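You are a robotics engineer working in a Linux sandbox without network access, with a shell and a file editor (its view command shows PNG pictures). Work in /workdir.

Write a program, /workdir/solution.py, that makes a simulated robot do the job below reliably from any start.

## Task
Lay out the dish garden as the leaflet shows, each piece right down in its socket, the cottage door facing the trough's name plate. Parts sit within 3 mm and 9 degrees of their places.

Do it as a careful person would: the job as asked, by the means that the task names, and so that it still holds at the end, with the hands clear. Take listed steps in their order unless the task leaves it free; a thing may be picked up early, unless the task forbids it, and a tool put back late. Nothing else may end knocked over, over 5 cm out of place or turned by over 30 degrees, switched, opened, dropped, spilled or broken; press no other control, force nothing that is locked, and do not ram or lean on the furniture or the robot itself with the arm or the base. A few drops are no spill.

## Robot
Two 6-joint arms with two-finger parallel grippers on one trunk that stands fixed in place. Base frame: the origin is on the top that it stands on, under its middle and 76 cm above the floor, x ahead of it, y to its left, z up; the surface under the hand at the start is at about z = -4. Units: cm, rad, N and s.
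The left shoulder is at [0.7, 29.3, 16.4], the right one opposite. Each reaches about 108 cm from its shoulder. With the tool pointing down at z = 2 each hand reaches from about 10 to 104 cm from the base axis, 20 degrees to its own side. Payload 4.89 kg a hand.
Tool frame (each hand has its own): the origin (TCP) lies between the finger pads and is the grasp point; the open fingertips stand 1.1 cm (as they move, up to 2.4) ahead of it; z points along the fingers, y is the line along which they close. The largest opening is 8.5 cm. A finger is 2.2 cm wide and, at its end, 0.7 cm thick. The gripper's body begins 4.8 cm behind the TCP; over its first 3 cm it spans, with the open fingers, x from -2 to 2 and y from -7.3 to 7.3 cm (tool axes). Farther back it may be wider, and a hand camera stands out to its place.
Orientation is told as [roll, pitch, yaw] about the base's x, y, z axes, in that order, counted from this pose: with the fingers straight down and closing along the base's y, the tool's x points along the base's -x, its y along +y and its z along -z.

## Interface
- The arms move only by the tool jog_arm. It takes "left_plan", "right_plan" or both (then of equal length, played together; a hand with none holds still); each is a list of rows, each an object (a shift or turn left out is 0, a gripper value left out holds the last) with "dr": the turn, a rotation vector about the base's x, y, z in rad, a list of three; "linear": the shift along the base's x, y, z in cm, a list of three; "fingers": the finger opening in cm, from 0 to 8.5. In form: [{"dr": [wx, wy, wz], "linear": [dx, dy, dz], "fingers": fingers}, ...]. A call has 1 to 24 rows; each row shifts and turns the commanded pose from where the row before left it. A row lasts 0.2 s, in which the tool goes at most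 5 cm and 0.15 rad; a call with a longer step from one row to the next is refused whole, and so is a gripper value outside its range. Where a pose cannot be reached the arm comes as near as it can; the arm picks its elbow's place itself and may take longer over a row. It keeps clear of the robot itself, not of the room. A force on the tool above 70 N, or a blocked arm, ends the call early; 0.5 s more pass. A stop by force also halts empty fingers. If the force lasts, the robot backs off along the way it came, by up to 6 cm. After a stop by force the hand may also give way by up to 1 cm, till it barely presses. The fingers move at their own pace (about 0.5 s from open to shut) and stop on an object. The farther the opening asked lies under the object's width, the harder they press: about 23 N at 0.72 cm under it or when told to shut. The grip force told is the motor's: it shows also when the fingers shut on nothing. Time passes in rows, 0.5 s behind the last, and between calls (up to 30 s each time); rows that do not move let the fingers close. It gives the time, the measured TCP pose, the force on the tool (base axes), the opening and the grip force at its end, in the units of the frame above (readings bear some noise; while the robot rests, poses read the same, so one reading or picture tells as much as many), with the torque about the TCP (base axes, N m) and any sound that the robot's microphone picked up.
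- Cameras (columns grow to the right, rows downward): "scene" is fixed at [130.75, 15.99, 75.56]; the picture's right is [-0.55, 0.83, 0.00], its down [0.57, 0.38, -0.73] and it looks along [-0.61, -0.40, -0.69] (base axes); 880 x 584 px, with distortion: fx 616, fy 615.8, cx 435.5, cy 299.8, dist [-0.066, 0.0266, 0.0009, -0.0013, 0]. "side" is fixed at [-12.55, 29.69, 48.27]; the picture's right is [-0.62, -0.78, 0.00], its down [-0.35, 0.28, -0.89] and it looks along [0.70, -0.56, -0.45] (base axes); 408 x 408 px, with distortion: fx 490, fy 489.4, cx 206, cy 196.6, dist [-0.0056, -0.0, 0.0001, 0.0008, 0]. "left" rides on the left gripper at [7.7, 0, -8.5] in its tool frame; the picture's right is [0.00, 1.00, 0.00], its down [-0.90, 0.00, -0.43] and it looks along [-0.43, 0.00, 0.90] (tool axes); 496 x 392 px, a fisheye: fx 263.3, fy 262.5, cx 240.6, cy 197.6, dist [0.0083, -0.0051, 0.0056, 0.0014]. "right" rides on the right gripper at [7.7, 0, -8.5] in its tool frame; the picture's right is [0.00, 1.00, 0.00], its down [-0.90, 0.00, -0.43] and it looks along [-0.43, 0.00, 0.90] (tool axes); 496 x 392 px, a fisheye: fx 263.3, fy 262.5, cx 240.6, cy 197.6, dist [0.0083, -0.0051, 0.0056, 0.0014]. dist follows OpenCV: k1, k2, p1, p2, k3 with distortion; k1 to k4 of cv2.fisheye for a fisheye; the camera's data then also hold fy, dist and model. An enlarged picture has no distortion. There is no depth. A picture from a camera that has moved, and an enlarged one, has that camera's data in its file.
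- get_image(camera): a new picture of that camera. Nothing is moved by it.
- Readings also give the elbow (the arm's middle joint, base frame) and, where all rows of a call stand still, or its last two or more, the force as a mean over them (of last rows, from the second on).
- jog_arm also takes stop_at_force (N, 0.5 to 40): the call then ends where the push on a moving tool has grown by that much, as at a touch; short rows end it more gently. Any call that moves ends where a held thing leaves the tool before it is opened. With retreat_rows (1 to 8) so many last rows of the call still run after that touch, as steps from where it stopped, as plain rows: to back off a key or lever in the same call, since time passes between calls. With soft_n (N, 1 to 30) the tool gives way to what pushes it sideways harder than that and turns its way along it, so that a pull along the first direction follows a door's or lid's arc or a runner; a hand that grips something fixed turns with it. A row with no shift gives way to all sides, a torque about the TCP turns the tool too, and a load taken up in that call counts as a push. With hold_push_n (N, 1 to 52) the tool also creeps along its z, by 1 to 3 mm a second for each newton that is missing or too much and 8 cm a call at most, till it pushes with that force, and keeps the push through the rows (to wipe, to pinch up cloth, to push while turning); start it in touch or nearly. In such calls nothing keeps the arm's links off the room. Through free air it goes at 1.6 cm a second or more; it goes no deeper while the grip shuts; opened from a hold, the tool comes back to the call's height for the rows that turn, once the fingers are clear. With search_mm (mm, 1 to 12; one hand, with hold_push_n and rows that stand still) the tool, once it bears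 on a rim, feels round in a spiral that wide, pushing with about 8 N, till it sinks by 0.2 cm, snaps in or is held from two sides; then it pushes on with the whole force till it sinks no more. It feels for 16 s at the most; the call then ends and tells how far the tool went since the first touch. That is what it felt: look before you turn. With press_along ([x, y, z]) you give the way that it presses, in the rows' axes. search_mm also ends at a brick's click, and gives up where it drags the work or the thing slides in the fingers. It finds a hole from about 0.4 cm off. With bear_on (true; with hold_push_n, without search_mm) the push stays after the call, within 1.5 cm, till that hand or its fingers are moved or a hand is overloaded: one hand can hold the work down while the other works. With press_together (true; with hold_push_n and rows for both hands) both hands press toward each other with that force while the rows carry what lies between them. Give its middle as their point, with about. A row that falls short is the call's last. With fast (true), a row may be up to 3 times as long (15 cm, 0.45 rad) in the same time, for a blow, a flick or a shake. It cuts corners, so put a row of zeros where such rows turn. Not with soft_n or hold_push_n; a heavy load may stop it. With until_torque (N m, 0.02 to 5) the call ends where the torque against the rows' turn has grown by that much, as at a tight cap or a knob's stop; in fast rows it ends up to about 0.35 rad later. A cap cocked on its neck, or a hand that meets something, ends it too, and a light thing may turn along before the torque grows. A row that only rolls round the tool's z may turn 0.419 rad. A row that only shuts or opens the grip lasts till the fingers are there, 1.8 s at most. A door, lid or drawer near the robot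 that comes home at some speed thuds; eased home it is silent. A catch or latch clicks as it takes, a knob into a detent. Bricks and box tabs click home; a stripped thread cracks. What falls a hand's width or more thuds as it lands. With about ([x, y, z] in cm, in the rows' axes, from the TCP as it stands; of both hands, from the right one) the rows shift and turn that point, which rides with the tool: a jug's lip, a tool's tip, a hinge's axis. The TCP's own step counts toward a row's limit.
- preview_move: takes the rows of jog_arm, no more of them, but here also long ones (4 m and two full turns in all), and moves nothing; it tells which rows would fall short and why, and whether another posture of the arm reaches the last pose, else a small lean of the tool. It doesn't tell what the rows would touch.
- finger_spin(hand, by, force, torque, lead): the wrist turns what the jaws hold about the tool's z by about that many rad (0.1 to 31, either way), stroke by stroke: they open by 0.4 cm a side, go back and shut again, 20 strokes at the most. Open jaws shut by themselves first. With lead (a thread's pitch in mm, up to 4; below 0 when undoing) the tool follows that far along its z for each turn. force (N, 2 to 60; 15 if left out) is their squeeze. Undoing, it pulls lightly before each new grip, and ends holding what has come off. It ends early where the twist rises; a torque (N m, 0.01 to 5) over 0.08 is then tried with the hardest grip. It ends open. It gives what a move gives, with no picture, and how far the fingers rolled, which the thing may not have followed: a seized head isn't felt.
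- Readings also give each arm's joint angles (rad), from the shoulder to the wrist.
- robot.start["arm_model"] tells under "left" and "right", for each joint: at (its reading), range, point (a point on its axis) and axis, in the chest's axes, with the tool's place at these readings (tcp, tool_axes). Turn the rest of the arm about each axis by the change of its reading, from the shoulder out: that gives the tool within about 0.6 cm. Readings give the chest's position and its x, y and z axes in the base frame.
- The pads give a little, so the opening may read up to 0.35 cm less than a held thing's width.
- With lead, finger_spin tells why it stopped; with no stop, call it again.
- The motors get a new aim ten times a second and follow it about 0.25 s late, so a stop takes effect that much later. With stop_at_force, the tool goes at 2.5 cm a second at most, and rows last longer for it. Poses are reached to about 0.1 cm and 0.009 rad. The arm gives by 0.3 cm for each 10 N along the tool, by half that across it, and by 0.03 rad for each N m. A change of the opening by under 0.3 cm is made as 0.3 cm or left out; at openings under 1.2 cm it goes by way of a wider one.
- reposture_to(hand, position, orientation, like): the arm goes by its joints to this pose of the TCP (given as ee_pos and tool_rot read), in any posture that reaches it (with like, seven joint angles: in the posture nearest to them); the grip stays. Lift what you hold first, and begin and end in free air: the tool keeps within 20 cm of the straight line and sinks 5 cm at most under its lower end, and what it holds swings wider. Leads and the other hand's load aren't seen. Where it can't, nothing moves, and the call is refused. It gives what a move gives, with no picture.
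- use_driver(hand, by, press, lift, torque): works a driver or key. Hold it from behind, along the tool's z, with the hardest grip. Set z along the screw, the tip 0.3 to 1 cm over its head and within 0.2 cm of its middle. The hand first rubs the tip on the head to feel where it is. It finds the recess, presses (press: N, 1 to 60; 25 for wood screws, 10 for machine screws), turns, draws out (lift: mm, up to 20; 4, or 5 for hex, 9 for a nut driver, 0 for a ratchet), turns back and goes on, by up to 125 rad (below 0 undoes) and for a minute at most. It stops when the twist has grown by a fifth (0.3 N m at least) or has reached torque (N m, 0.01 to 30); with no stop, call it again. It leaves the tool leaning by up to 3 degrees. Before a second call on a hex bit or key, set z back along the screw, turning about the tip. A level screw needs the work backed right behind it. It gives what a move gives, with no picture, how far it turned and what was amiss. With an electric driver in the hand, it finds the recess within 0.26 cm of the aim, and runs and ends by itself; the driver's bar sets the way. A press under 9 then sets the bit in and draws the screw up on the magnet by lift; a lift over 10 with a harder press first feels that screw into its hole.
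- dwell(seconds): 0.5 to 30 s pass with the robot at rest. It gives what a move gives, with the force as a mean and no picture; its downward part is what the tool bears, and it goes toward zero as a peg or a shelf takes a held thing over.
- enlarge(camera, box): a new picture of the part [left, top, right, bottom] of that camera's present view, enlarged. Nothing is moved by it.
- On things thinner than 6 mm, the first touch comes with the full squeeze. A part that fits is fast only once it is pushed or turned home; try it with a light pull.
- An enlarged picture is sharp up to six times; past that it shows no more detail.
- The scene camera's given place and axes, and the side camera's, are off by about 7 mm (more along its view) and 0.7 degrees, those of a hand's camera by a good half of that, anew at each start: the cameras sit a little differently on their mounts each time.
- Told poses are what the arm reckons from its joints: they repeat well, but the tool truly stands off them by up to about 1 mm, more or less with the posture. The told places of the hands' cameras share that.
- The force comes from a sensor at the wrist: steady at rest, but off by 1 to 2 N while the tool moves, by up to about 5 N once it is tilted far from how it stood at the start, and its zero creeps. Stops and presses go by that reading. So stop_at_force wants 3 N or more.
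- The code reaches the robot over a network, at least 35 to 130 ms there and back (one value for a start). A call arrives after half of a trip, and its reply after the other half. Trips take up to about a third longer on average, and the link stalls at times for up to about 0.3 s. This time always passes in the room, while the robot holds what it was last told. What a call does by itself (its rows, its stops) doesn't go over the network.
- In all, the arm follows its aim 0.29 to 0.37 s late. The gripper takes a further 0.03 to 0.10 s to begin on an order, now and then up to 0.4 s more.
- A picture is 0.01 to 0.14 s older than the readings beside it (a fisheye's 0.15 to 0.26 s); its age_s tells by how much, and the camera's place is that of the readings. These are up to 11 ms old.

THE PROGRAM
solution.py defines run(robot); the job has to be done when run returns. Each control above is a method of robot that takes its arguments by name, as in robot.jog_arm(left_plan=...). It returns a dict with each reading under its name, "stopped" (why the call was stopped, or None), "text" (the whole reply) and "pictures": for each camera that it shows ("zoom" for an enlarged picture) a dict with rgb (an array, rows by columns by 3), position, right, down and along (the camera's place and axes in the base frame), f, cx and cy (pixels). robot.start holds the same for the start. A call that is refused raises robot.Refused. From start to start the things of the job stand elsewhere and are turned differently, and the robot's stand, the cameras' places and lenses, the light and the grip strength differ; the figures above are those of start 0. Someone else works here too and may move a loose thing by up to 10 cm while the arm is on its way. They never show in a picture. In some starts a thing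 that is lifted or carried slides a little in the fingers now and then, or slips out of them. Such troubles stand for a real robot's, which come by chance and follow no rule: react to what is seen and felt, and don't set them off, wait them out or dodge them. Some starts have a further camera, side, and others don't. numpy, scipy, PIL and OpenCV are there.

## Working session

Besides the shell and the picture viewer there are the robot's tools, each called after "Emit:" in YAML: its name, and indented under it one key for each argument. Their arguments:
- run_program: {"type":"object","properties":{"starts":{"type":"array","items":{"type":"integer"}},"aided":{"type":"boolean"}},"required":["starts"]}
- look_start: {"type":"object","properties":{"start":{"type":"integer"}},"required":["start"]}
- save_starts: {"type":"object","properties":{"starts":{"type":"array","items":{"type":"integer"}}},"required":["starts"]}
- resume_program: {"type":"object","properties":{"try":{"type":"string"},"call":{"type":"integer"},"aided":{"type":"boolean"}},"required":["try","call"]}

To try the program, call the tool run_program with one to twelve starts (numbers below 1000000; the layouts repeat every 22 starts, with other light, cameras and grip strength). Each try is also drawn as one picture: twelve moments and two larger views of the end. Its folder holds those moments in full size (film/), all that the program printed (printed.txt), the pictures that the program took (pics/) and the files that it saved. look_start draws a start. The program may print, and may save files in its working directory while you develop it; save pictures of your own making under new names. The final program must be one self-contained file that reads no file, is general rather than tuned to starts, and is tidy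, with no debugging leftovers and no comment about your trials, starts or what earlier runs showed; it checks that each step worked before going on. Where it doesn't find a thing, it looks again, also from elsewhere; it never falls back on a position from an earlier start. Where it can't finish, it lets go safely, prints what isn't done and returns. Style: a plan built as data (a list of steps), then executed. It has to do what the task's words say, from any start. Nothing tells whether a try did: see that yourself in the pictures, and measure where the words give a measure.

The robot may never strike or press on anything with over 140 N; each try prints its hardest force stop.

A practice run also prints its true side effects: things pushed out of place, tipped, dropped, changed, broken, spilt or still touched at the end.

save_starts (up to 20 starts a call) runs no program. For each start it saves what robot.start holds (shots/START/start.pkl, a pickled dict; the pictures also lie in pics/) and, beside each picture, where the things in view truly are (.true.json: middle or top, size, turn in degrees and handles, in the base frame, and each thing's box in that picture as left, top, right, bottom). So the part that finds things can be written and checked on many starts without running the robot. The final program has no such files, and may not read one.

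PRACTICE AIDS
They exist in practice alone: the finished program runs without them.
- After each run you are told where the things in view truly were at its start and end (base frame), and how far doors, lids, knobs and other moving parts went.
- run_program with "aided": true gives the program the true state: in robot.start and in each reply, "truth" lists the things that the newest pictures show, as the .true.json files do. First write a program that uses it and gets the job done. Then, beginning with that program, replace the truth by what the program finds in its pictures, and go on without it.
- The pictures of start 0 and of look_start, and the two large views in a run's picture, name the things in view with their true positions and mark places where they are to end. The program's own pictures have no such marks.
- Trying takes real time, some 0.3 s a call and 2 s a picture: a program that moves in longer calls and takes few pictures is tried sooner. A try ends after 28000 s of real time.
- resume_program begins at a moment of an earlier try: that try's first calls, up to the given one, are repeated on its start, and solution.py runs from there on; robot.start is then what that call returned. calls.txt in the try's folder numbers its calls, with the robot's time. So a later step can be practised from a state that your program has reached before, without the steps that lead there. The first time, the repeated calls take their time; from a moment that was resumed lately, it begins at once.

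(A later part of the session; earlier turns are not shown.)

Emit:
run_program:
  starts: [0,5,8,17,21,14]
  aided: true

```text
start 0: the program ran to its end; ended at 1113 s after 532 calls; force stops 0; side effects: none; picture: runs/018_start0/film.png
truly, at the start (base frame, cm): cottage middle [48.5, -31.8, -0.7], turned -180.0 degrees; cottage roof middle [61.2, -14.4, -1.1], turned -57.0 degrees; cottage chimney middle [35.3, -23.7, -1.1], turned -9.0 degrees; plug fern middle [102.7, -40.3, -2.5], turned -37.0 degrees; garden toadstool middle [63.3, -4.7, -0.7], turned 103.0 degrees; picket fence middle [40.5, -24.5, -0.8], turned -180.0 degrees; wishing well middle [50.1, -0.9, -1.3], turned -122.0 degrees; plug nerve plant middle [105.8, -18.6, -0.3], turned 171.0 degrees; lantern post middle [53.8, -23.0, -0.6], turned -140.0 degrees; picket fence middle [40.5, -17.4, -0.8], turned 180.0 degrees; garden bridge middle [60.8, -28.3, -0.9], turned 23.0 degrees; lantern firebox middle [94.2, -37.9, -2.9], turned -175.0 degrees; garden toadstool middle [22.4, -23.9, -1.9], turned 147.0 degrees; plug echeveria middle [41.1, -38.5, -1.4], turned -36.0 degrees; lantern roof middle [23.5, -10.3, -2.9], turned 147.0 degrees; straw beehive middle [81.7, -7.0, -0.8], turned -170.0 degrees
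truly, at the end (base frame, cm): cottage middle [88.3, -23.6, 1.9], turned -180.0 degrees; cottage roof middle [88.3, -23.5, 5.0], turned -180.0 degrees; cottage chimney middle [87.1, -23.5, 6.7], turned 2.0 degrees; plug fern middle [81.6, -24.6, 2.3], turned -56.0 degrees; garden toadstool middle [90.7, -17.7, 1.5], turned -52.0 degrees; picket fence middle [83.4, -12.5, 1.4], turned 180.0 degrees; wishing well middle [84.4, -17.5, 2.5], turned -180.0 degrees; plug nerve plant middle [73.8, -24.8, 1.9], turned -50.0 degrees; lantern post middle [69.5, -13.4, 1.6], turned -155.0 degrees; picket fence middle [89.6, -12.4, 1.4], turned -180.0 degrees; garden bridge middle [76.9, -17.9, 1.3], turned 0.0 degrees; lantern firebox middle [69.5, -13.4, 4.2], turned 153.0 degrees; garden toadstool middle [74.0, -13.0, 1.5], turned -82.0 degrees; plug echeveria middle [68.8, -25.0, 2.0], turned -78.0 degrees; lantern roof middle [69.5, -13.4, 5.9], turned -101.0 degrees; straw beehive middle [69.1, -19.2, 1.5], turned 148.0 degrees
chimney: it slipped out of the fingers
Every piece was seen to sit in its place.

start 5: the program ran to its end; ended at 1089 s after 545 calls; force stops 0; side effects: none; picture: runs/018_start5/film.png
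truly, at the start (base frame, cm): cottage middle [43.5, -36.8, -0.7], turned -180.0 degrees; cottage roof middle [52.4, -36.1, -1.1], turned 169.0 degrees; cottage chimney middle [46.1, -25.1, -1.1], turned -31.0 degrees; plug fern middle [100.6, -36.7, 0.1], turned -85.0 degrees; garden toadstool middle [22.1, -33.4, -1.9], turned 79.0 degrees; picket fence middle [35.5, -29.5, -0.8], turned -180.0 degrees; wishing well middle [25.8, -9.1, -0.1], turned -161.0 degrees; plug nerve plant middle [91.4, -46.7, -1.5], turned 0.0 degrees; lantern post middle [37.6, -3.3, -3.0], turned -12.0 degrees; picket fence middle [35.5, -22.4, -0.8], turned 180.0 degrees; garden bridge middle [52.3, -18.6, -0.9], turned -154.0 degrees; lantern firebox middle [70.2, -5.6, -2.9], turned 0.0 degrees; garden toadstool middle [17.9, -27.1, -1.9], turned -149.0 degrees; plug echeveria middle [33.8, -44.3, -1.4], turned -34.0 degrees; lantern roof middle [43.4, -7.2, -2.2], turned 28.0 degrees; straw beehive middle [90.3, -38.6, -0.8], turned -53.0 degrees
truly, at the end (base frame, cm): cottage middle [83.4, -28.7, 1.9], turned 180.0 degrees; cottage roof middle [83.4, -28.7, 5.0], turned 180.0 degrees; cottage chimney middle [82.2, -28.7, 6.7], turned -180.0 degrees; plug fern middle [76.8, -29.7, 2.3], turned 161.0 degrees; garden toadstool middle [85.7, -22.9, 1.5], turned 99.0 degrees; picket fence middle [78.5, -17.6, 1.4], turned 180.0 degrees; wishing well middle [79.3, -22.6, 2.5], turned -180.0 degrees; plug nerve plant middle [68.8, -29.8, 1.9], turned -57.0 degrees; lantern post middle [64.6, -18.4, 1.6], turned -128.0 degrees; picket fence middle [84.7, -17.6, 1.4], turned 1.0 degrees; garden bridge middle [71.9, -23.0, 1.3], turned 0.0 degrees; lantern firebox middle [64.6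, -18.4, 4.2], turned 31.0 degrees; garden toadstool middle [69.1, -18.0, 1.5], turned -65.0 degrees; plug echeveria middle [63.9, -29.6, 2.0], turned 105.0 degrees; lantern roof middle [64.6, -18.4, 5.9], turned 3.0 degrees; straw beehive middle [64.1, -24.2, 1.5], turned -99.0 degrees
firebox: it doesn't go into its socket
Every piece was seen to sit in its place.

start 8: the program ran to its end; ended at 1173 s after 567 calls; force stops 0; side effects: none; picture: runs/018_start8/film.png
truly, at the start (base frame, cm): cottage middle [45.5, -31.2, -0.7], turned 153.0 degrees; cottage roof middle [21.6, -25.2, -2.1], turned -50.0 degrees; cottage chimney middle [54.8, -28.3, -1.1], turned -44.0 degrees; plug fern middle [103.3, -19.6, -1.1], turned 177.0 degrees; garden toadstool middle [55.9, -8.8, -0.7], turned 16.0 degrees; picket fence middle [35.5, -24.5, -0.8], turned -180.0 degrees; wishing well middle [27.8, -39.5, -1.3], turned -71.0 degrees; plug nerve plant middle [100.3, -6.8, -0.3], turned -27.0 degrees; lantern post middle [51.3, -27.1, -0.6], turned 177.0 degrees; picket fence middle [35.5, -17.4, -0.8], turned -180.0 degrees; garden bridge middle [40.9, -6.1, -0.9], turned -178.0 degrees; lantern firebox middle [91.6, -0.9, -2.9], turned -67.0 degrees; garden toadstool middle [29.7, -0.6, -1.9], turned 21.0 degrees; plug echeveria middle [31.1, -6.4, -0.2], turned 33.0 degrees; lantern roof middle [48.6, -6.7, -1.7], turned 60.0 degrees; straw beehive middle [88.1, -39.9, -2.8], turned 179.0 degrees
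truly, at the end (base frame, cm): cottage middle [83.5, -23.8, 1.9], turned -179.0 degrees; cottage roof middle [83.5, -23.8, 5.0], turned 180.0 degrees; cottage chimney middle [82.4, -23.8, 6.7], turned 0.0 degrees; plug fern middle [76.8, -24.8, 2.3], turned 54.0 degrees; garden toadstool middle [85.8, -17.8, 1.5], turned 55.0 degrees; picket fence middle [78.6, -12.7, 1.4], turned -180.0 degrees; wishing well middle [79.5, -17.6, 2.5], turned 0.0 degrees; plug nerve plant middle [68.6, -24.7, 1.9], turned 138.0 degrees; lantern post middle [64.7, -13.4, 1.6], turned 130.0 degrees; picket fence middle [84.8, -12.7, 1.4], turned 1.0 degrees; garden bridge middle [72.0, -18.1, 1.3], turned 0.0 degrees; lantern firebox middle [64.7, -13.4, 4.2], turned 47.0 degrees; garden toadstool middle [69.2, -13.0, 1.5], turned -18.0 degrees; plug echeveria middle [64.1, -24.7, 2.0], turned 102.0 degrees; lantern roof middle [64.8, -13.4, 5.9], turned 150.0 degrees; straw beehive middle [64.2, -19.3, 1.5], turned -105.0 degrees
well: it slipped out of the fingers
Every piece was seen to sit in its place.

start 17: the program ran to its end; ended at 974 s after 490 calls; force stops 0; side effects: none; picture: runs/018_start17/film.png
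truly, at the start (base frame, cm): cottage middle [43.5, -31.8, -0.7], turned -180.0 degrees; cottage roof middle [33.1, -37.1, -2.1], turned -116.0 degrees; cottage chimney middle [18.9, -15.8, -2.3], turned -123.0 degrees; plug fern middle [92.1, -4.8, 0.1], turned 169.0 degrees; garden toadstool middle [37.2, -13.5, -0.7], turned 128.0 degrees; picket fence middle [35.5, -24.5, -0.8], turned -180.0 degrees; wishing well middle [28.3, -41.7, -2.7], turned 7.0 degrees; plug nerve plant middle [93.2, -27.2, -0.3], turned -91.0 degrees; lantern post middle [36.1, -5.9, -0.6], turned 125.0 degrees; picket fence middle [35.5, -17.4, -0.8], turned -180.0 degrees; garden bridge middle [30.6, -20.4, -0.9], turned -1.0 degrees; lantern firebox middle [72.2, -6.1, -1.6], turned 147.0 degrees; garden toadstool middle [42.6, -4.8, -0.7], turned 120.0 degrees; plug echeveria middle [54.1, -22.0, -0.2], turned -121.0 degrees; lantern roof middle [22.6, -22.7, -2.1], turned 158.0 degrees; straw beehive middle [100.6, -16.7, -0.8], turned -63.0 degrees
truly, at the end (base frame, cm): cottage middle [83.5, -23.8, 1.9], turned 180.0 degrees; cottage roof middle [83.5, -23.8, 5.0], turned -180.0 degrees; cottage chimney middle [82.3, -23.8, 6.7], turned 0.0 degrees; plug fern middle [76.8, -24.8, 2.3], turned 33.0 degrees; garden toadstool middle [85.8, -17.9, 1.5], turned 113.0 degrees; picket fence middle [78.6, -12.7, 1.4], turned -180.0 degrees; wishing well middle [79.5, -17.6, 2.5], turned -180.0 degrees; plug nerve plant middle [68.7, -24.8, 1.9], turned 169.0 degrees; lantern post middle [64.7, -13.5, 1.6], turned 30.0 degrees; picket fence middle [84.8, -12.7, 1.4], turned 0.0 degrees; garden bridge middle [72.1, -18.1, 1.3], turned -180.0 degrees; lantern firebox middle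 [64.8, -13.4, 4.2], turned 140.0 degrees; garden toadstool middle [69.2, -13.1, 1.5], turned 106.0 degrees; plug echeveria middle [63.8, -24.9, 2.0], turned -126.0 degrees; lantern roof middle [64.8, -13.5, 5.9], turned -16.0 degrees; straw beehive middle [64.2, -19.2, 1.5], turned -149.0 degrees
beehive: it slipped out of the fingers
well: it slipped out of the fingers
Every piece was seen to sit in its place.

start 21: the program ran to its end; ended at 1196 s after 578 calls; force stops 0; side effects: none; picture: runs/018_start21/film.png
truly, at the start (base frame, cm): cottage middle [34.9, -44.9, -1.9], turned 83.0 degrees; cottage roof middle [43.7, -35.8, -1.1], turned 172.0 degrees; cottage chimney middle [40.0, -20.8, -1.1], turned -105.0 degrees; plug fern middle [88.6, -4.0, -2.6], turned 169.0 degrees; garden toadstool middle [19.0, -13.4, -1.9], turned -157.0 degrees; picket fence middle [35.5, -29.5, -0.8], turned -180.0 degrees; wishing well middle [48.4, -14.2, -0.1], turned 64.0 degrees; plug nerve plant middle [102.7, -31.5, -1.5], turned -101.0 degrees; lantern post middle [17.9, -29.2, -3.0], turned 149.0 degrees; picket fence middle [35.5, -22.4, -0.8], turned -180.0 degrees; garden bridge middle [38.0, -9.1, -1.5], turned 93.0 degrees; lantern firebox middle [95.8, -41.6, -2.8], turned 38.0 degrees; garden toadstool middle [55.4, -21.9, -0.7], turned -145.0 degrees; plug echeveria middle [24.4, -45.3, -2.6], turned 163.0 degrees; lantern roof middle [24.0, -7.1, -2.2], turned -164.0 degrees; straw beehive middle [96.2, -26.8, -0.8], turned -167.0 degrees
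truly, at the end (base frame, cm): cottage middle [83.5, -28.7, 1.9], turned -180.0 degrees; cottage roof middle [83.5, -28.8, 5.0], turned -180.0 degrees; cottage chimney middle [82.4, -28.8, 6.7], turned -90.0 degrees; plug fern middle [76.6, -29.7, 2.3], turned 10.0 degrees; garden toadstool middle [85.7, -22.8, 1.5], turned -163.0 degrees; picket fence middle [78.5, -17.6, 1.4], turned 180.0 degrees; wishing well middle [79.5, -22.5, 2.5], turned 0.0 degrees; plug nerve plant middle [68.5, -29.7, 1.9], turned 141.0 degrees; lantern post middle [64.7, -18.5, 1.6], turned -168.0 degrees; picket fence middle [84.7, -17.6, 1.4], turned 180.0 degrees; garden bridge middle [72.0, -23.0, 1.3], turned 180.0 degrees; lantern firebox middle [64.7, -18.5, 4.2], turned -11.0 degrees; garden toadstool middle [69.1, -18.0, 1.5], turned -104.0 degrees; plug echeveria middle [64.1, -29.9, 2.0], turned 14.0 degrees; lantern roof middle [64.7, -18.4, 5.9], turned 62.0 degrees; straw beehive middle [64.1, -24.1, 1.5], turned 121.0 degrees
fence: it slipped out of the fingers
lantern roof: it slipped out of the fingers
lantern roof: the fingers closed on nothing
Every piece was seen to sit in its place.

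start 14: the program ran to its end; ended at 1012 s after 497 calls; force stops 0; side effects: none; picture: runs/018_start14/film.png
truly, at the start (base frame, cm): cottage middle [39.7, -39.4, -2.2], turned 12.0 degrees; cottage roof middle [59.0, -26.0, -1.1], turned 43.0 degrees; cottage chimney middle [43.6, -5.5, -1.1], turned 93.0 degrees; plug fern middle [96.3, -40.6, -1.1], turned -152.0 degrees; garden toadstool middle [67.8, -4.9, -0.7], turned 139.0 degrees; picket fence middle [40.5, -24.5, -0.8], turned -180.0 degrees; wishing well middle [48.2, -5.3, -0.1], turned 43.0 degrees; plug nerve plant middle [106.1, -20.0, -0.3], turned 82.0 degrees; lantern post middle [32.5, -19.1, -0.6], turned 178.0 degrees; picket fence middle [40.5, -17.4, -0.8], turned -180.0 degrees; garden bridge middle [48.4, -23.2, -0.9], turned -137.0 degrees; lantern firebox middle [105.1, -27.1, -1.6], turned 142.0 degrees; garden toadstool middle [27.2, -25.5, -1.9], turned -147.0 degrees; plug echeveria middle [30.9, -37.8, -1.4], turned -15.0 degrees; lantern roof middle [55.0, -5.5, -1.7], turned 144.0 degrees; straw beehive middle [87.2, 3.9, -2.8], turned -54.0 degrees
truly, at the end (base frame, cm): cottage middle [88.3, -23.9, 1.9], turned 180.0 degrees; cottage roof middle [88.4, -23.9, 5.0], turned 180.0 degrees; cottage chimney middle [87.2, -23.9, 6.7], turned 89.0 degrees; plug fern middle [81.6, -24.8, 2.3], turned -169.0 degrees; garden toadstool middle [90.6, -18.1, 1.5], turned -13.0 degrees; picket fence middle [83.4, -12.7, 1.4], turned 179.0 degrees; wishing well middle [84.3, -17.7, 2.5], turned -1.0 degrees; plug nerve plant middle [73.5, -25.0, 1.9], turned -147.0 degrees; lantern post middle [69.6, -13.4, 1.6], turned -118.0 degrees; picket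 fence middle [89.7, -12.8, 1.4], turned -180.0 degrees; garden bridge middle [76.8, -18.1, 1.3], turned 0.0 degrees; lantern firebox middle [69.5, -13.4, 4.2], turned 15.0 degrees; garden toadstool middle [74.1, -13.0, 1.5], turned -67.0 degrees; plug echeveria middle [68.9, -25.0, 2.0], turned 7.0 degrees; lantern roof middle [69.5, -13.4, 5.9], turned 122.0 degrees; straw beehive middle [69.0, -19.3, 1.5], turned -147.0 degrees
Every piece was seen to sit in its place.
```

```bash
cd /workdir && ls && ls snap && cp -r src snap/src_05 && wc -l src/* solution.py && ls runs | tail -20
```

```text
__pycache__
build.py
dev
pics
runs
shots
snap
solution.py
src
start0
v
old_m_job.py
src_01
src_02
src_03
src_04
   144 src/a_geometry.py
   120 src/b_arm.py
   204 src/c_space.py
    52 src/d_paints.py
    85 src/e_shapes.py
   330 src/f_sight.py
   177 src/g_kit.py
   173 src/h_bench.py
   206 src/i_finding.py
   238 src/j_moves.py
   113 src/k_rig.py
    24 src/l_plan.py
   209 src/m_scout.py
   299 src/n_job.py
  2503 solution.py
  4877 total
011_start0
012_start0
012_start14
012_start17
012_start21
012_start3
012_start5
013_start1
013_start6
014_start6
015_start6
016_start6
017_start21
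017_start3
018_start0
018_start14
018_start17
018_start21
018_start5
018_start8
```

```bash
cd /workdir && cat src/l_plan.py src/n_job.py
```

```text
# ---------------------------------------------------------------- the leaflet

# The leaflet's steps, in its order. A step seats a piece on the trough or on another piece: where its foot comes
# to be, in the frame of what it goes on, and how deep it goes in. No piece is turned against the trough, whose y
# points to the name plate, as the cottage's y does to its door.
Step = namedtuple("Step", "piece on foot depth")
LEAFLET = [
    Step("echeveria", "trough", (-10.8, -5.6, -0.6), 1.2),
    Step("nerve plant", "trough", (-6.0, -5.5, -0.6), 1.2),
    Step("fern", "trough", (2.0, -5.5, -0.6), 1.2),
    Step("cottage", "trough", (8.7, -4.5, -0.2), 0.8),
    Step("cottage roof", "cottage", (0, 0, 3.5), 0.7),
    Step("chimney", "cottage roof", (-1.2, 0, 1.7), 1.6),
    Step("beehive", "trough", (-10.6, 0, -0.6), 1.2),
    Step("bridge", "trough", (-2.8, 1.2, -0.6), 1.2),
    Step("well", "trough", (4.7, 1.7, -0.2), 0.8),
    Step("yellow toadstool", "trough", (-5.6, 6.2, -0.6), 1.2),
    Step("red toadstool", "trough", (11.0, 1.4, -0.6), 1.2),
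    Step("fence", "trough", (3.8, 6.6, -0.6), 1.2),
    Step("fence", "trough", (10.0, 6.6, -0.6), 1.2),
    Step("lantern post", "trough", (-10.1, 5.8, -0.6), 1.2),
    Step("firebox", "lantern post", (0, 0, 3.6), 0.7),
    Step("lantern roof", "firebox", (0, 0, 1.8), 0.6),
]
# ---------------------------------------------------------------- taking and seating pieces

ATTEMPTS, DESCENTS = 10, 3
HOVER, FAR = 0.9, 90.0
# How far a pose usually strays, and how far it may: along and then round the axes of the tool, or of the base.
IN_HAND = (0.15, 0.05, 0.15, 0.015, 0.06, 0.03), (0.35, 0.08, 0.35, 0.04, 0.2, 0.05)
BY_LEAVES = (0.15, 0.08, 0.15, 0.04, 0.06, 0.04), (0.35, 0.15, 0.35, 0.13, 0.2, 0.13)
IN_SOCKET = (0.08, 0.08, 0.08, 0.02, 0.02, 0.04), (0.4, 0.4, 0.5, 0.15, 0.15, 0.1)
SEATED_SHIFT, SEATED_TURN = 0.25, 6.5 * DEG


class Gardener(Scout):
    """Takes the pieces and seats them. While a piece is held, `grip` is its pose in the tool's frame."""

    def __init__(self, robot):
        super().__init__(robot)
        self.grip, self.squeeze = None, 0.0

    @property
    def tool(self):
        return self.rig.tool(self.side)

    def support_of(self, piece):
        return next((other for other in self.pieces if other.kind.name == piece.step.on), None)

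    def place_of(self, piece):
        support = self.support_of(piece)
        return (self.place_of(support) if support else self.space.trough) @ pose(piece.step.foot)

    def base_of(self, piece):
        """The shape and pose of what a piece goes on."""
        support = self.support_of(piece)
        return (support.kind.shape, support.frame) if support else (RINGS, self.space.trough)

    def planner(self, piece):
        self.mind_pieces()
        return Planner(self.space, piece.kind, self.others(piece), piece.shunned)

    def approach(self, piece, goal):
        """Chooses a move and brings the hand over the piece; gives None if the piece isn't as it seemed."""
        planner, seen = self.planner(piece), NO_MOVE
        for looks_left in (2, 1, 0):
            move = planner.best(piece.frame, goal)
            if not move.side:
                if piece.studied and goal is not None:
                    self.make_room(piece)
                raise Setback("no hand can take it where it lies")
            note("move", piece, move)  #DBG
            self.use(move.side)
            self.space.riding[move.side] = coarse_hand_balls(move.pinch.span)
            self.go(move.postures[0], move.pinch.span)
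            if not looks_left or seen.side == move.side and joint_distance(seen.postures[0], move.postures[0]) < 20:
                return move
            if not self.confirm(piece):
                return None
            seen = move

    def make_room(self, piece):
        """Moves the loose piece aside that lies nearest to this one or to its place."""
        spots = np.array([piece.middle, self.place_of(piece)[:3, 3]])
        gaps = {other: np.linalg.norm(spots - other.middle, axis=1).min() for other in self.others(piece) if not other.seated}
        if gaps and gaps[nearest := min(gaps, key=gaps.get)] < 14 and self.locate(nearest):
            self.handle(nearest, None)

    def is_holding(self):
        return self.held is not None and self.rig.opening(self.side) > self.squeeze + 0.2

    def pick(self, piece, move):
        """Takes the piece and lifts it."""
        rig, side = self.rig, self.side
        if rig.feel(side, move.take, 0.5, 8):
            rig.glide(side, move.take, 0.3)
        elif apart(self.tool, move.take)[0] < 0.4:
            rig.glide(side, shifted(self.tool, 0.15 * Z), 0.3)
        else:
            raise Setback("the hand met something on its way down")
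        self.squeeze = 0.0 if move.purpose == "fetch" else max(move.pinch.width - 1.0, 0.0)
        rig.grip(side, self.squeeze)
        note("gripped", rig.opening(side), move.pinch.width, rig.reading[side + "_force"])  #DBG
        self.held, self.grip = piece, inv(self.tool) @ piece.frame
        if not self.is_holding():
            piece.rejected.append((piece.middle, UNSEEN))
            raise Setback("the fingers closed on nothing")
        piece.rejected.clear()
        self.space.loaded, self.space.riding[side] = side, loaded_hand_balls(piece.kind, move.pinch, self.grip)
        rig.glide(side, shifted(self.tool, 1.8 * Z), 0.5)
        rig.glide(side, tool_at(side, move.postures[0])[0])

    def sight(self, piece, goal, base):
        """Measures how the piece sits in the hand; gives the goal as the hand's camera sees it, by its base."""
        shape = piece.kind.shape
        piece.frame = self.tool @ self.grip
        spot = carry(piece.frame, Z)
        own, scene = (self.unhidden(self.look(name, spot, shape.radius + 3.0), piece) for name in (self.side, "scene"))
        if base and own:
            offset = displacement(own[0], *base, [(shape, piece.frame)])
            goal = shifted(goal, offset)
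            scene = [registered(view, base[0], shifted(base[1], offset), [(shape, piece.frame)]) for view in scene]
        views = [replace(view, slack=0.02) for view in own] + scene
        frame, agreed = fit_about(shape, piece.frame, views, self.tool[:3, :3], *(BY_LEAVES if piece.kind.leafy else IN_HAND))
        note("sight", piece, Finding(agreed, frame, False), "moved", frame[:3, 3] - piece.frame[:3, 3], apart(frame, piece.frame)[1] / DEG, views=views, extra=base and own and (base[0], shifted(base[1], offset), replace(own[0], blockers=[b for b in own[0].blockers if b[0] is not base[0]] + [(shape, frame)])))  #DBG
        if agreed < FAINT:
            raise Setback("it doesn't sit in the hand as it should")
        piece.frame, self.grip = frame, inv(self.tool) @ frame
        return goal if piece.kind.repeats else pose(goal[:3, 3], swing(frame[:3, 2], Z) @ frame[:3, :3])

    def bring_over(self, piece, goal, height, base=None):
        """Holds the piece at a height over a goal, by sight; gives the tool's pose that would put it there."""
        rig, side, aim = self.rig, self.side, goal @ inv(self.grip)
        for _ in range(3):
            if not rig.feel(side, shifted(aim, height * Z), 0.5, 6):
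                rig.glide(side, shifted(self.tool, HOVER * Z), 0.5)
            before, seen = aim, self.sight(piece, goal, base)
            aim = seen @ inv(self.grip)
            if not self.planner(piece).has_room(side, aim, rig.opening(side)):
                raise Setback("the hand has no room to set it down")
            if np.all(np.less(apart(before, aim), (0.6, 7 * DEG))):
                break
        return aim

    def insert(self, piece, goal):
        """Lowers the piece into its socket, and feels for the socket where it meets the rim."""
        rig, side, depth = self.rig, self.side, piece.step.depth

        def press(force):
            rig.feel(side, shifted(aim, -0.6 * Z), 0.12, force)
            note("touch", (self.tool - aim)[:3, 3], rig.reading[side + "_force"], bool(rig.reading["stopped"]))  #DBG
            return self.tool[2, 3] - aim[2, 3]

        for _ in range(DESCENTS):
            aim = self.bring_over(piece, goal, depth + HOVER, self.base_of(piece))
            if rig.feel(side, shifted(aim, (depth + 0.4) * Z), 0.3, 6):
                rig.glide(side, shifted(aim, (depth + 0.3) * Z), 0.3)
            short = press(4)
            if short > max(0.3, depth - 0.6):
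                rig.jog(side, [STILL] * 3, hold_push_n=10, search_mm=3.5, press_along=[0, 0, -1])
                note("search", (self.tool - aim)[:3, 3], rig.reading[side + "_force"], rig.reading["text"].split("search")[-1][:90].replace("\n", " "))  #DBG
                short = self.tool[2, 3] - aim[2, 3]
            if short > 0.15:
                short = press(8)
            if short < 0.3:
                return
            rig.glide(side, shifted(self.tool, (depth + HOVER - short) * Z), 0.4)
        raise Setback("it doesn't go into its socket")

    def set_down(self, aim):
        """Lowers the tool toward a pose, and on till what it holds bears on the table."""
        if self.rig.feel(self.side, shifted(aim, 0.7 * Z), 0.5, 5):
            self.rig.feel(self.side, shifted(aim, -2.0 * Z), 0.12, 4)

    def rise(self):
        self.mind_pieces()
        self.rig.glide(self.side, raised(self.space, self.tool, self.space.riding[self.side]), 1.5)

    def let_go(self, opening):
        if self.held:
            self.held.frame = self.tool @ self.grip
        self.held = self.space.loaded = None
        self.rig.grip(self.side, opening)
        self.space.riding[self.side] = coarse_hand_balls(self.rig.opening(self.side))
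        self.rise()

    def sits_right(self, piece, frame):
        place, middle = self.place_of(piece), piece.kind.shape.middle
        turn = min(apart(frame, like)[1] for like in place @ piece.kind.same) if piece.kind.repeats else tilt_of(frame)
        return np.linalg.norm(carry(frame, middle) - carry(place, middle)) < SEATED_SHIFT and turn < SEATED_TURN

    def check(self, piece, from_above=True):
        """Looks whether a piece sits right down in its place; where that is in doubt, from further sides too."""
        shape, views = piece.kind.shape, self.watch_trough()
        place = self.place_of(piece)
        spot, radius = carry(place, shape.middle), 8.0
        for skip in (0, 1)[1 - from_above:]:
            views += self.look_round(spot, radius, 2, skip) if skip else self.look(self.side, spot, radius)
            shown = [registered(view, RINGS, self.space.trough, [(shape, place)]) for view in self.unhidden(views, piece)]
            frame, agreed = fit_about(shape, place, shown, np.eye(3), *IN_SOCKET)
            if piece.kind.repeats == 1 and facing(shape, frame, shown) < 0:
                frame = frame @ HALF_TURN
            note("check", piece, Finding(agreed, frame, False), "off", carry(frame, shape.middle) - spot, views=shown)  #DBG
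            if agreed > LIKELY and self.sits_right(piece, frame):
                break
        if agreed < POSSIBLE or not self.sits_right(piece, frame):
            piece.found(Finding(SURE, frame, False), studied=agreed > LIKELY)
        else:
            piece.frame, piece.studied, piece.seated = place, True, True

    def recover(self, piece):
        """Frees the hand after a setback; what it still holds is set down on the open table."""
        rig, side = self.rig, self.side
        with suppress(Setback):
            if self.is_holding():
                self.rise()
                self.go(self.planner(piece).parking(side, self.tool))
        with suppress(Setback):
            if self.is_holding():
                corners = carry(self.tool @ self.grip, piece.kind.body.corners)
                self.set_down(shifted(self.tool, (ground_under(self.space.trough, corners) - corners[:, 2]).max() * Z))
        slipped = self.held and not self.is_holding()
        with suppress(Setback):
            self.let_go(max(rig.opening(side), self.squeeze + 1.0) + 1.0)
        piece.standing = piece.studied = False
        if slipped and np.linalg.norm((piece.frame - self.place_of(piece))[:2, 3]) < 1.0:
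            self.check(piece)
        elif slipped:
            piece.lost(np.r_[piece.middle[:2], ground_under(self.space.trough, piece.middle) + 1.5])

    def handle(self, piece, goal):
        """Takes a piece to a goal or a step nearer to it; with no goal, to the open table."""
        move = None
        try:
            move = self.approach(piece, goal)
            if move:
                self.carry_out(piece, move)
        except Setback as setback:
            note("SETBACK", piece, setback)  #DBG
            print(f"{piece.kind.name}: {setback}")
            piece.shunned += [move] if move else []
            self.recover(piece)

    def carry_out(self, piece, move):
        goal = move.put @ inv(move.take) @ piece.frame
        self.pick(piece, move)
        self.go(move.postures[2])
        if move.purpose == "seat":
            piece.frame, trough = self.tool @ self.grip, self.space.trough.copy()
            self.watch_trough()
            if apart(trough, self.space.trough)[0] > 2.0:
                raise Setback("the trough has been moved")
            self.insert(piece, self.space.trough @ inv(trough) @ goal)
            self.let_go(max(move.pinch.span, self.rig.opening(self.side) + 0.8))
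            self.check(piece)
        else:
            upright = move.purpose == "stage" and tilt_of(goal) < 0.1
            self.set_down(self.bring_over(piece, goal, HOVER + 0.3) if upright else goal @ inv(self.grip))
            self.let_go(max(move.pinch.span, self.rig.opening(self.side) + 0.8))
            piece.found(Finding(SURE, piece.frame, upright or piece.standing))

    def bring_near(self, piece):
        """Fetches a far piece early, if the arm would have no room for it once the pieces before it stand."""
        if piece.frame is None or min(np.linalg.norm(piece.middle - carry(MIRROR[side], SHOULDER)) for side in SIDES) < FAR:
            return
        built = [replace(other, frame=self.place_of(other)) for other in self.pieces[:self.pieces.index(piece)]]
        later = copy(self.space)
        later.tall = tall_solids(built)
        move = Planner(later, piece.kind, built, []).toward(piece.frame, self.place_of(piece))
        if later.tall and (move.purpose in (None, "fetch") or later.link_room(move.side, move.postures[:2]).min() < 0):
            spot = piece.middle
            for _ in range(3):
                if self.locate(piece) and np.linalg.norm(piece.middle - spot) < 10:
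                    self.handle(piece, None)

    def seat(self, piece):
        """Works on a piece till it is seen to sit in its place."""
        support = self.support_of(piece)
        for _ in range(ATTEMPTS):
            if piece.seated or support and not support.seated or not self.locate(piece):
                return
            self.handle(piece, self.place_of(piece))

    def inspect(self):
        """Looks the whole garden over, and checks closely each piece that doesn't seem to sit as it was left."""
        self.rest()
        views = self.watch_trough()
        for sight in ((100, 50), (180, 55)):
            views += self.look_from(self.space.trough[:3, 3] + 2 * Z, 16, sight, 32)
        views = [registered(view, RINGS, self.space.trough, in_the_way(self.pieces)) for view in views]
        for piece in [piece for piece in self.pieces if piece.seated]:
            shape, shown = piece.kind.shape, self.unhidden(views, piece)
            fit = refine(shape, piece.frame, shown, near(piece.frame, 0.15, 0.05, about=shape.middle), (0.3, 0.15))
            note("inspect", piece, Finding(quality(shape, fit, shown), fit.frame, False), "off", carry(fit.frame, shape.middle) - piece.middle)  #DBG
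            covered = any(other.seated and self.support_of(other) is piece for other in self.pieces)
            if not covered and (quality(shape, fit, shown) < LIKELY or not self.sits_right(piece, fit.frame)):
                self.check(piece, from_above=False)


# ---------------------------------------------------------------- the job

def make_plan(pieces):
    """The steps of the job, each a method of the gardener with its arguments."""
    seating = [(Gardener.seat, piece) for piece in pieces]
    return [(Gardener.find_the_pieces,), *[(Gardener.bring_near, piece) for piece in pieces], *seating,
            (Gardener.inspect,), *seating, (Gardener.rest,)]


def run(robot):
    gardener = Gardener(robot)
    try:
        gardener.find_the_trough()
    except Setback as setback:
        print(f"Not done: nothing is laid out, because {setback}")
        return
    for action, *arguments in make_plan(gardener.pieces):
        try:
            action(gardener, *arguments)
        except Setback as setback:
            note("STEP SETBACK", action.__name__, setback)  #DBG
            print(f"{action.__name__.replace('_', ' ')}: {setback}")
    left = [piece.kind.name for piece in gardener.pieces if not piece.seated]
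    print("Not done: " + ", ".join(left) if left else "Every piece was seen to sit in its place.")
```

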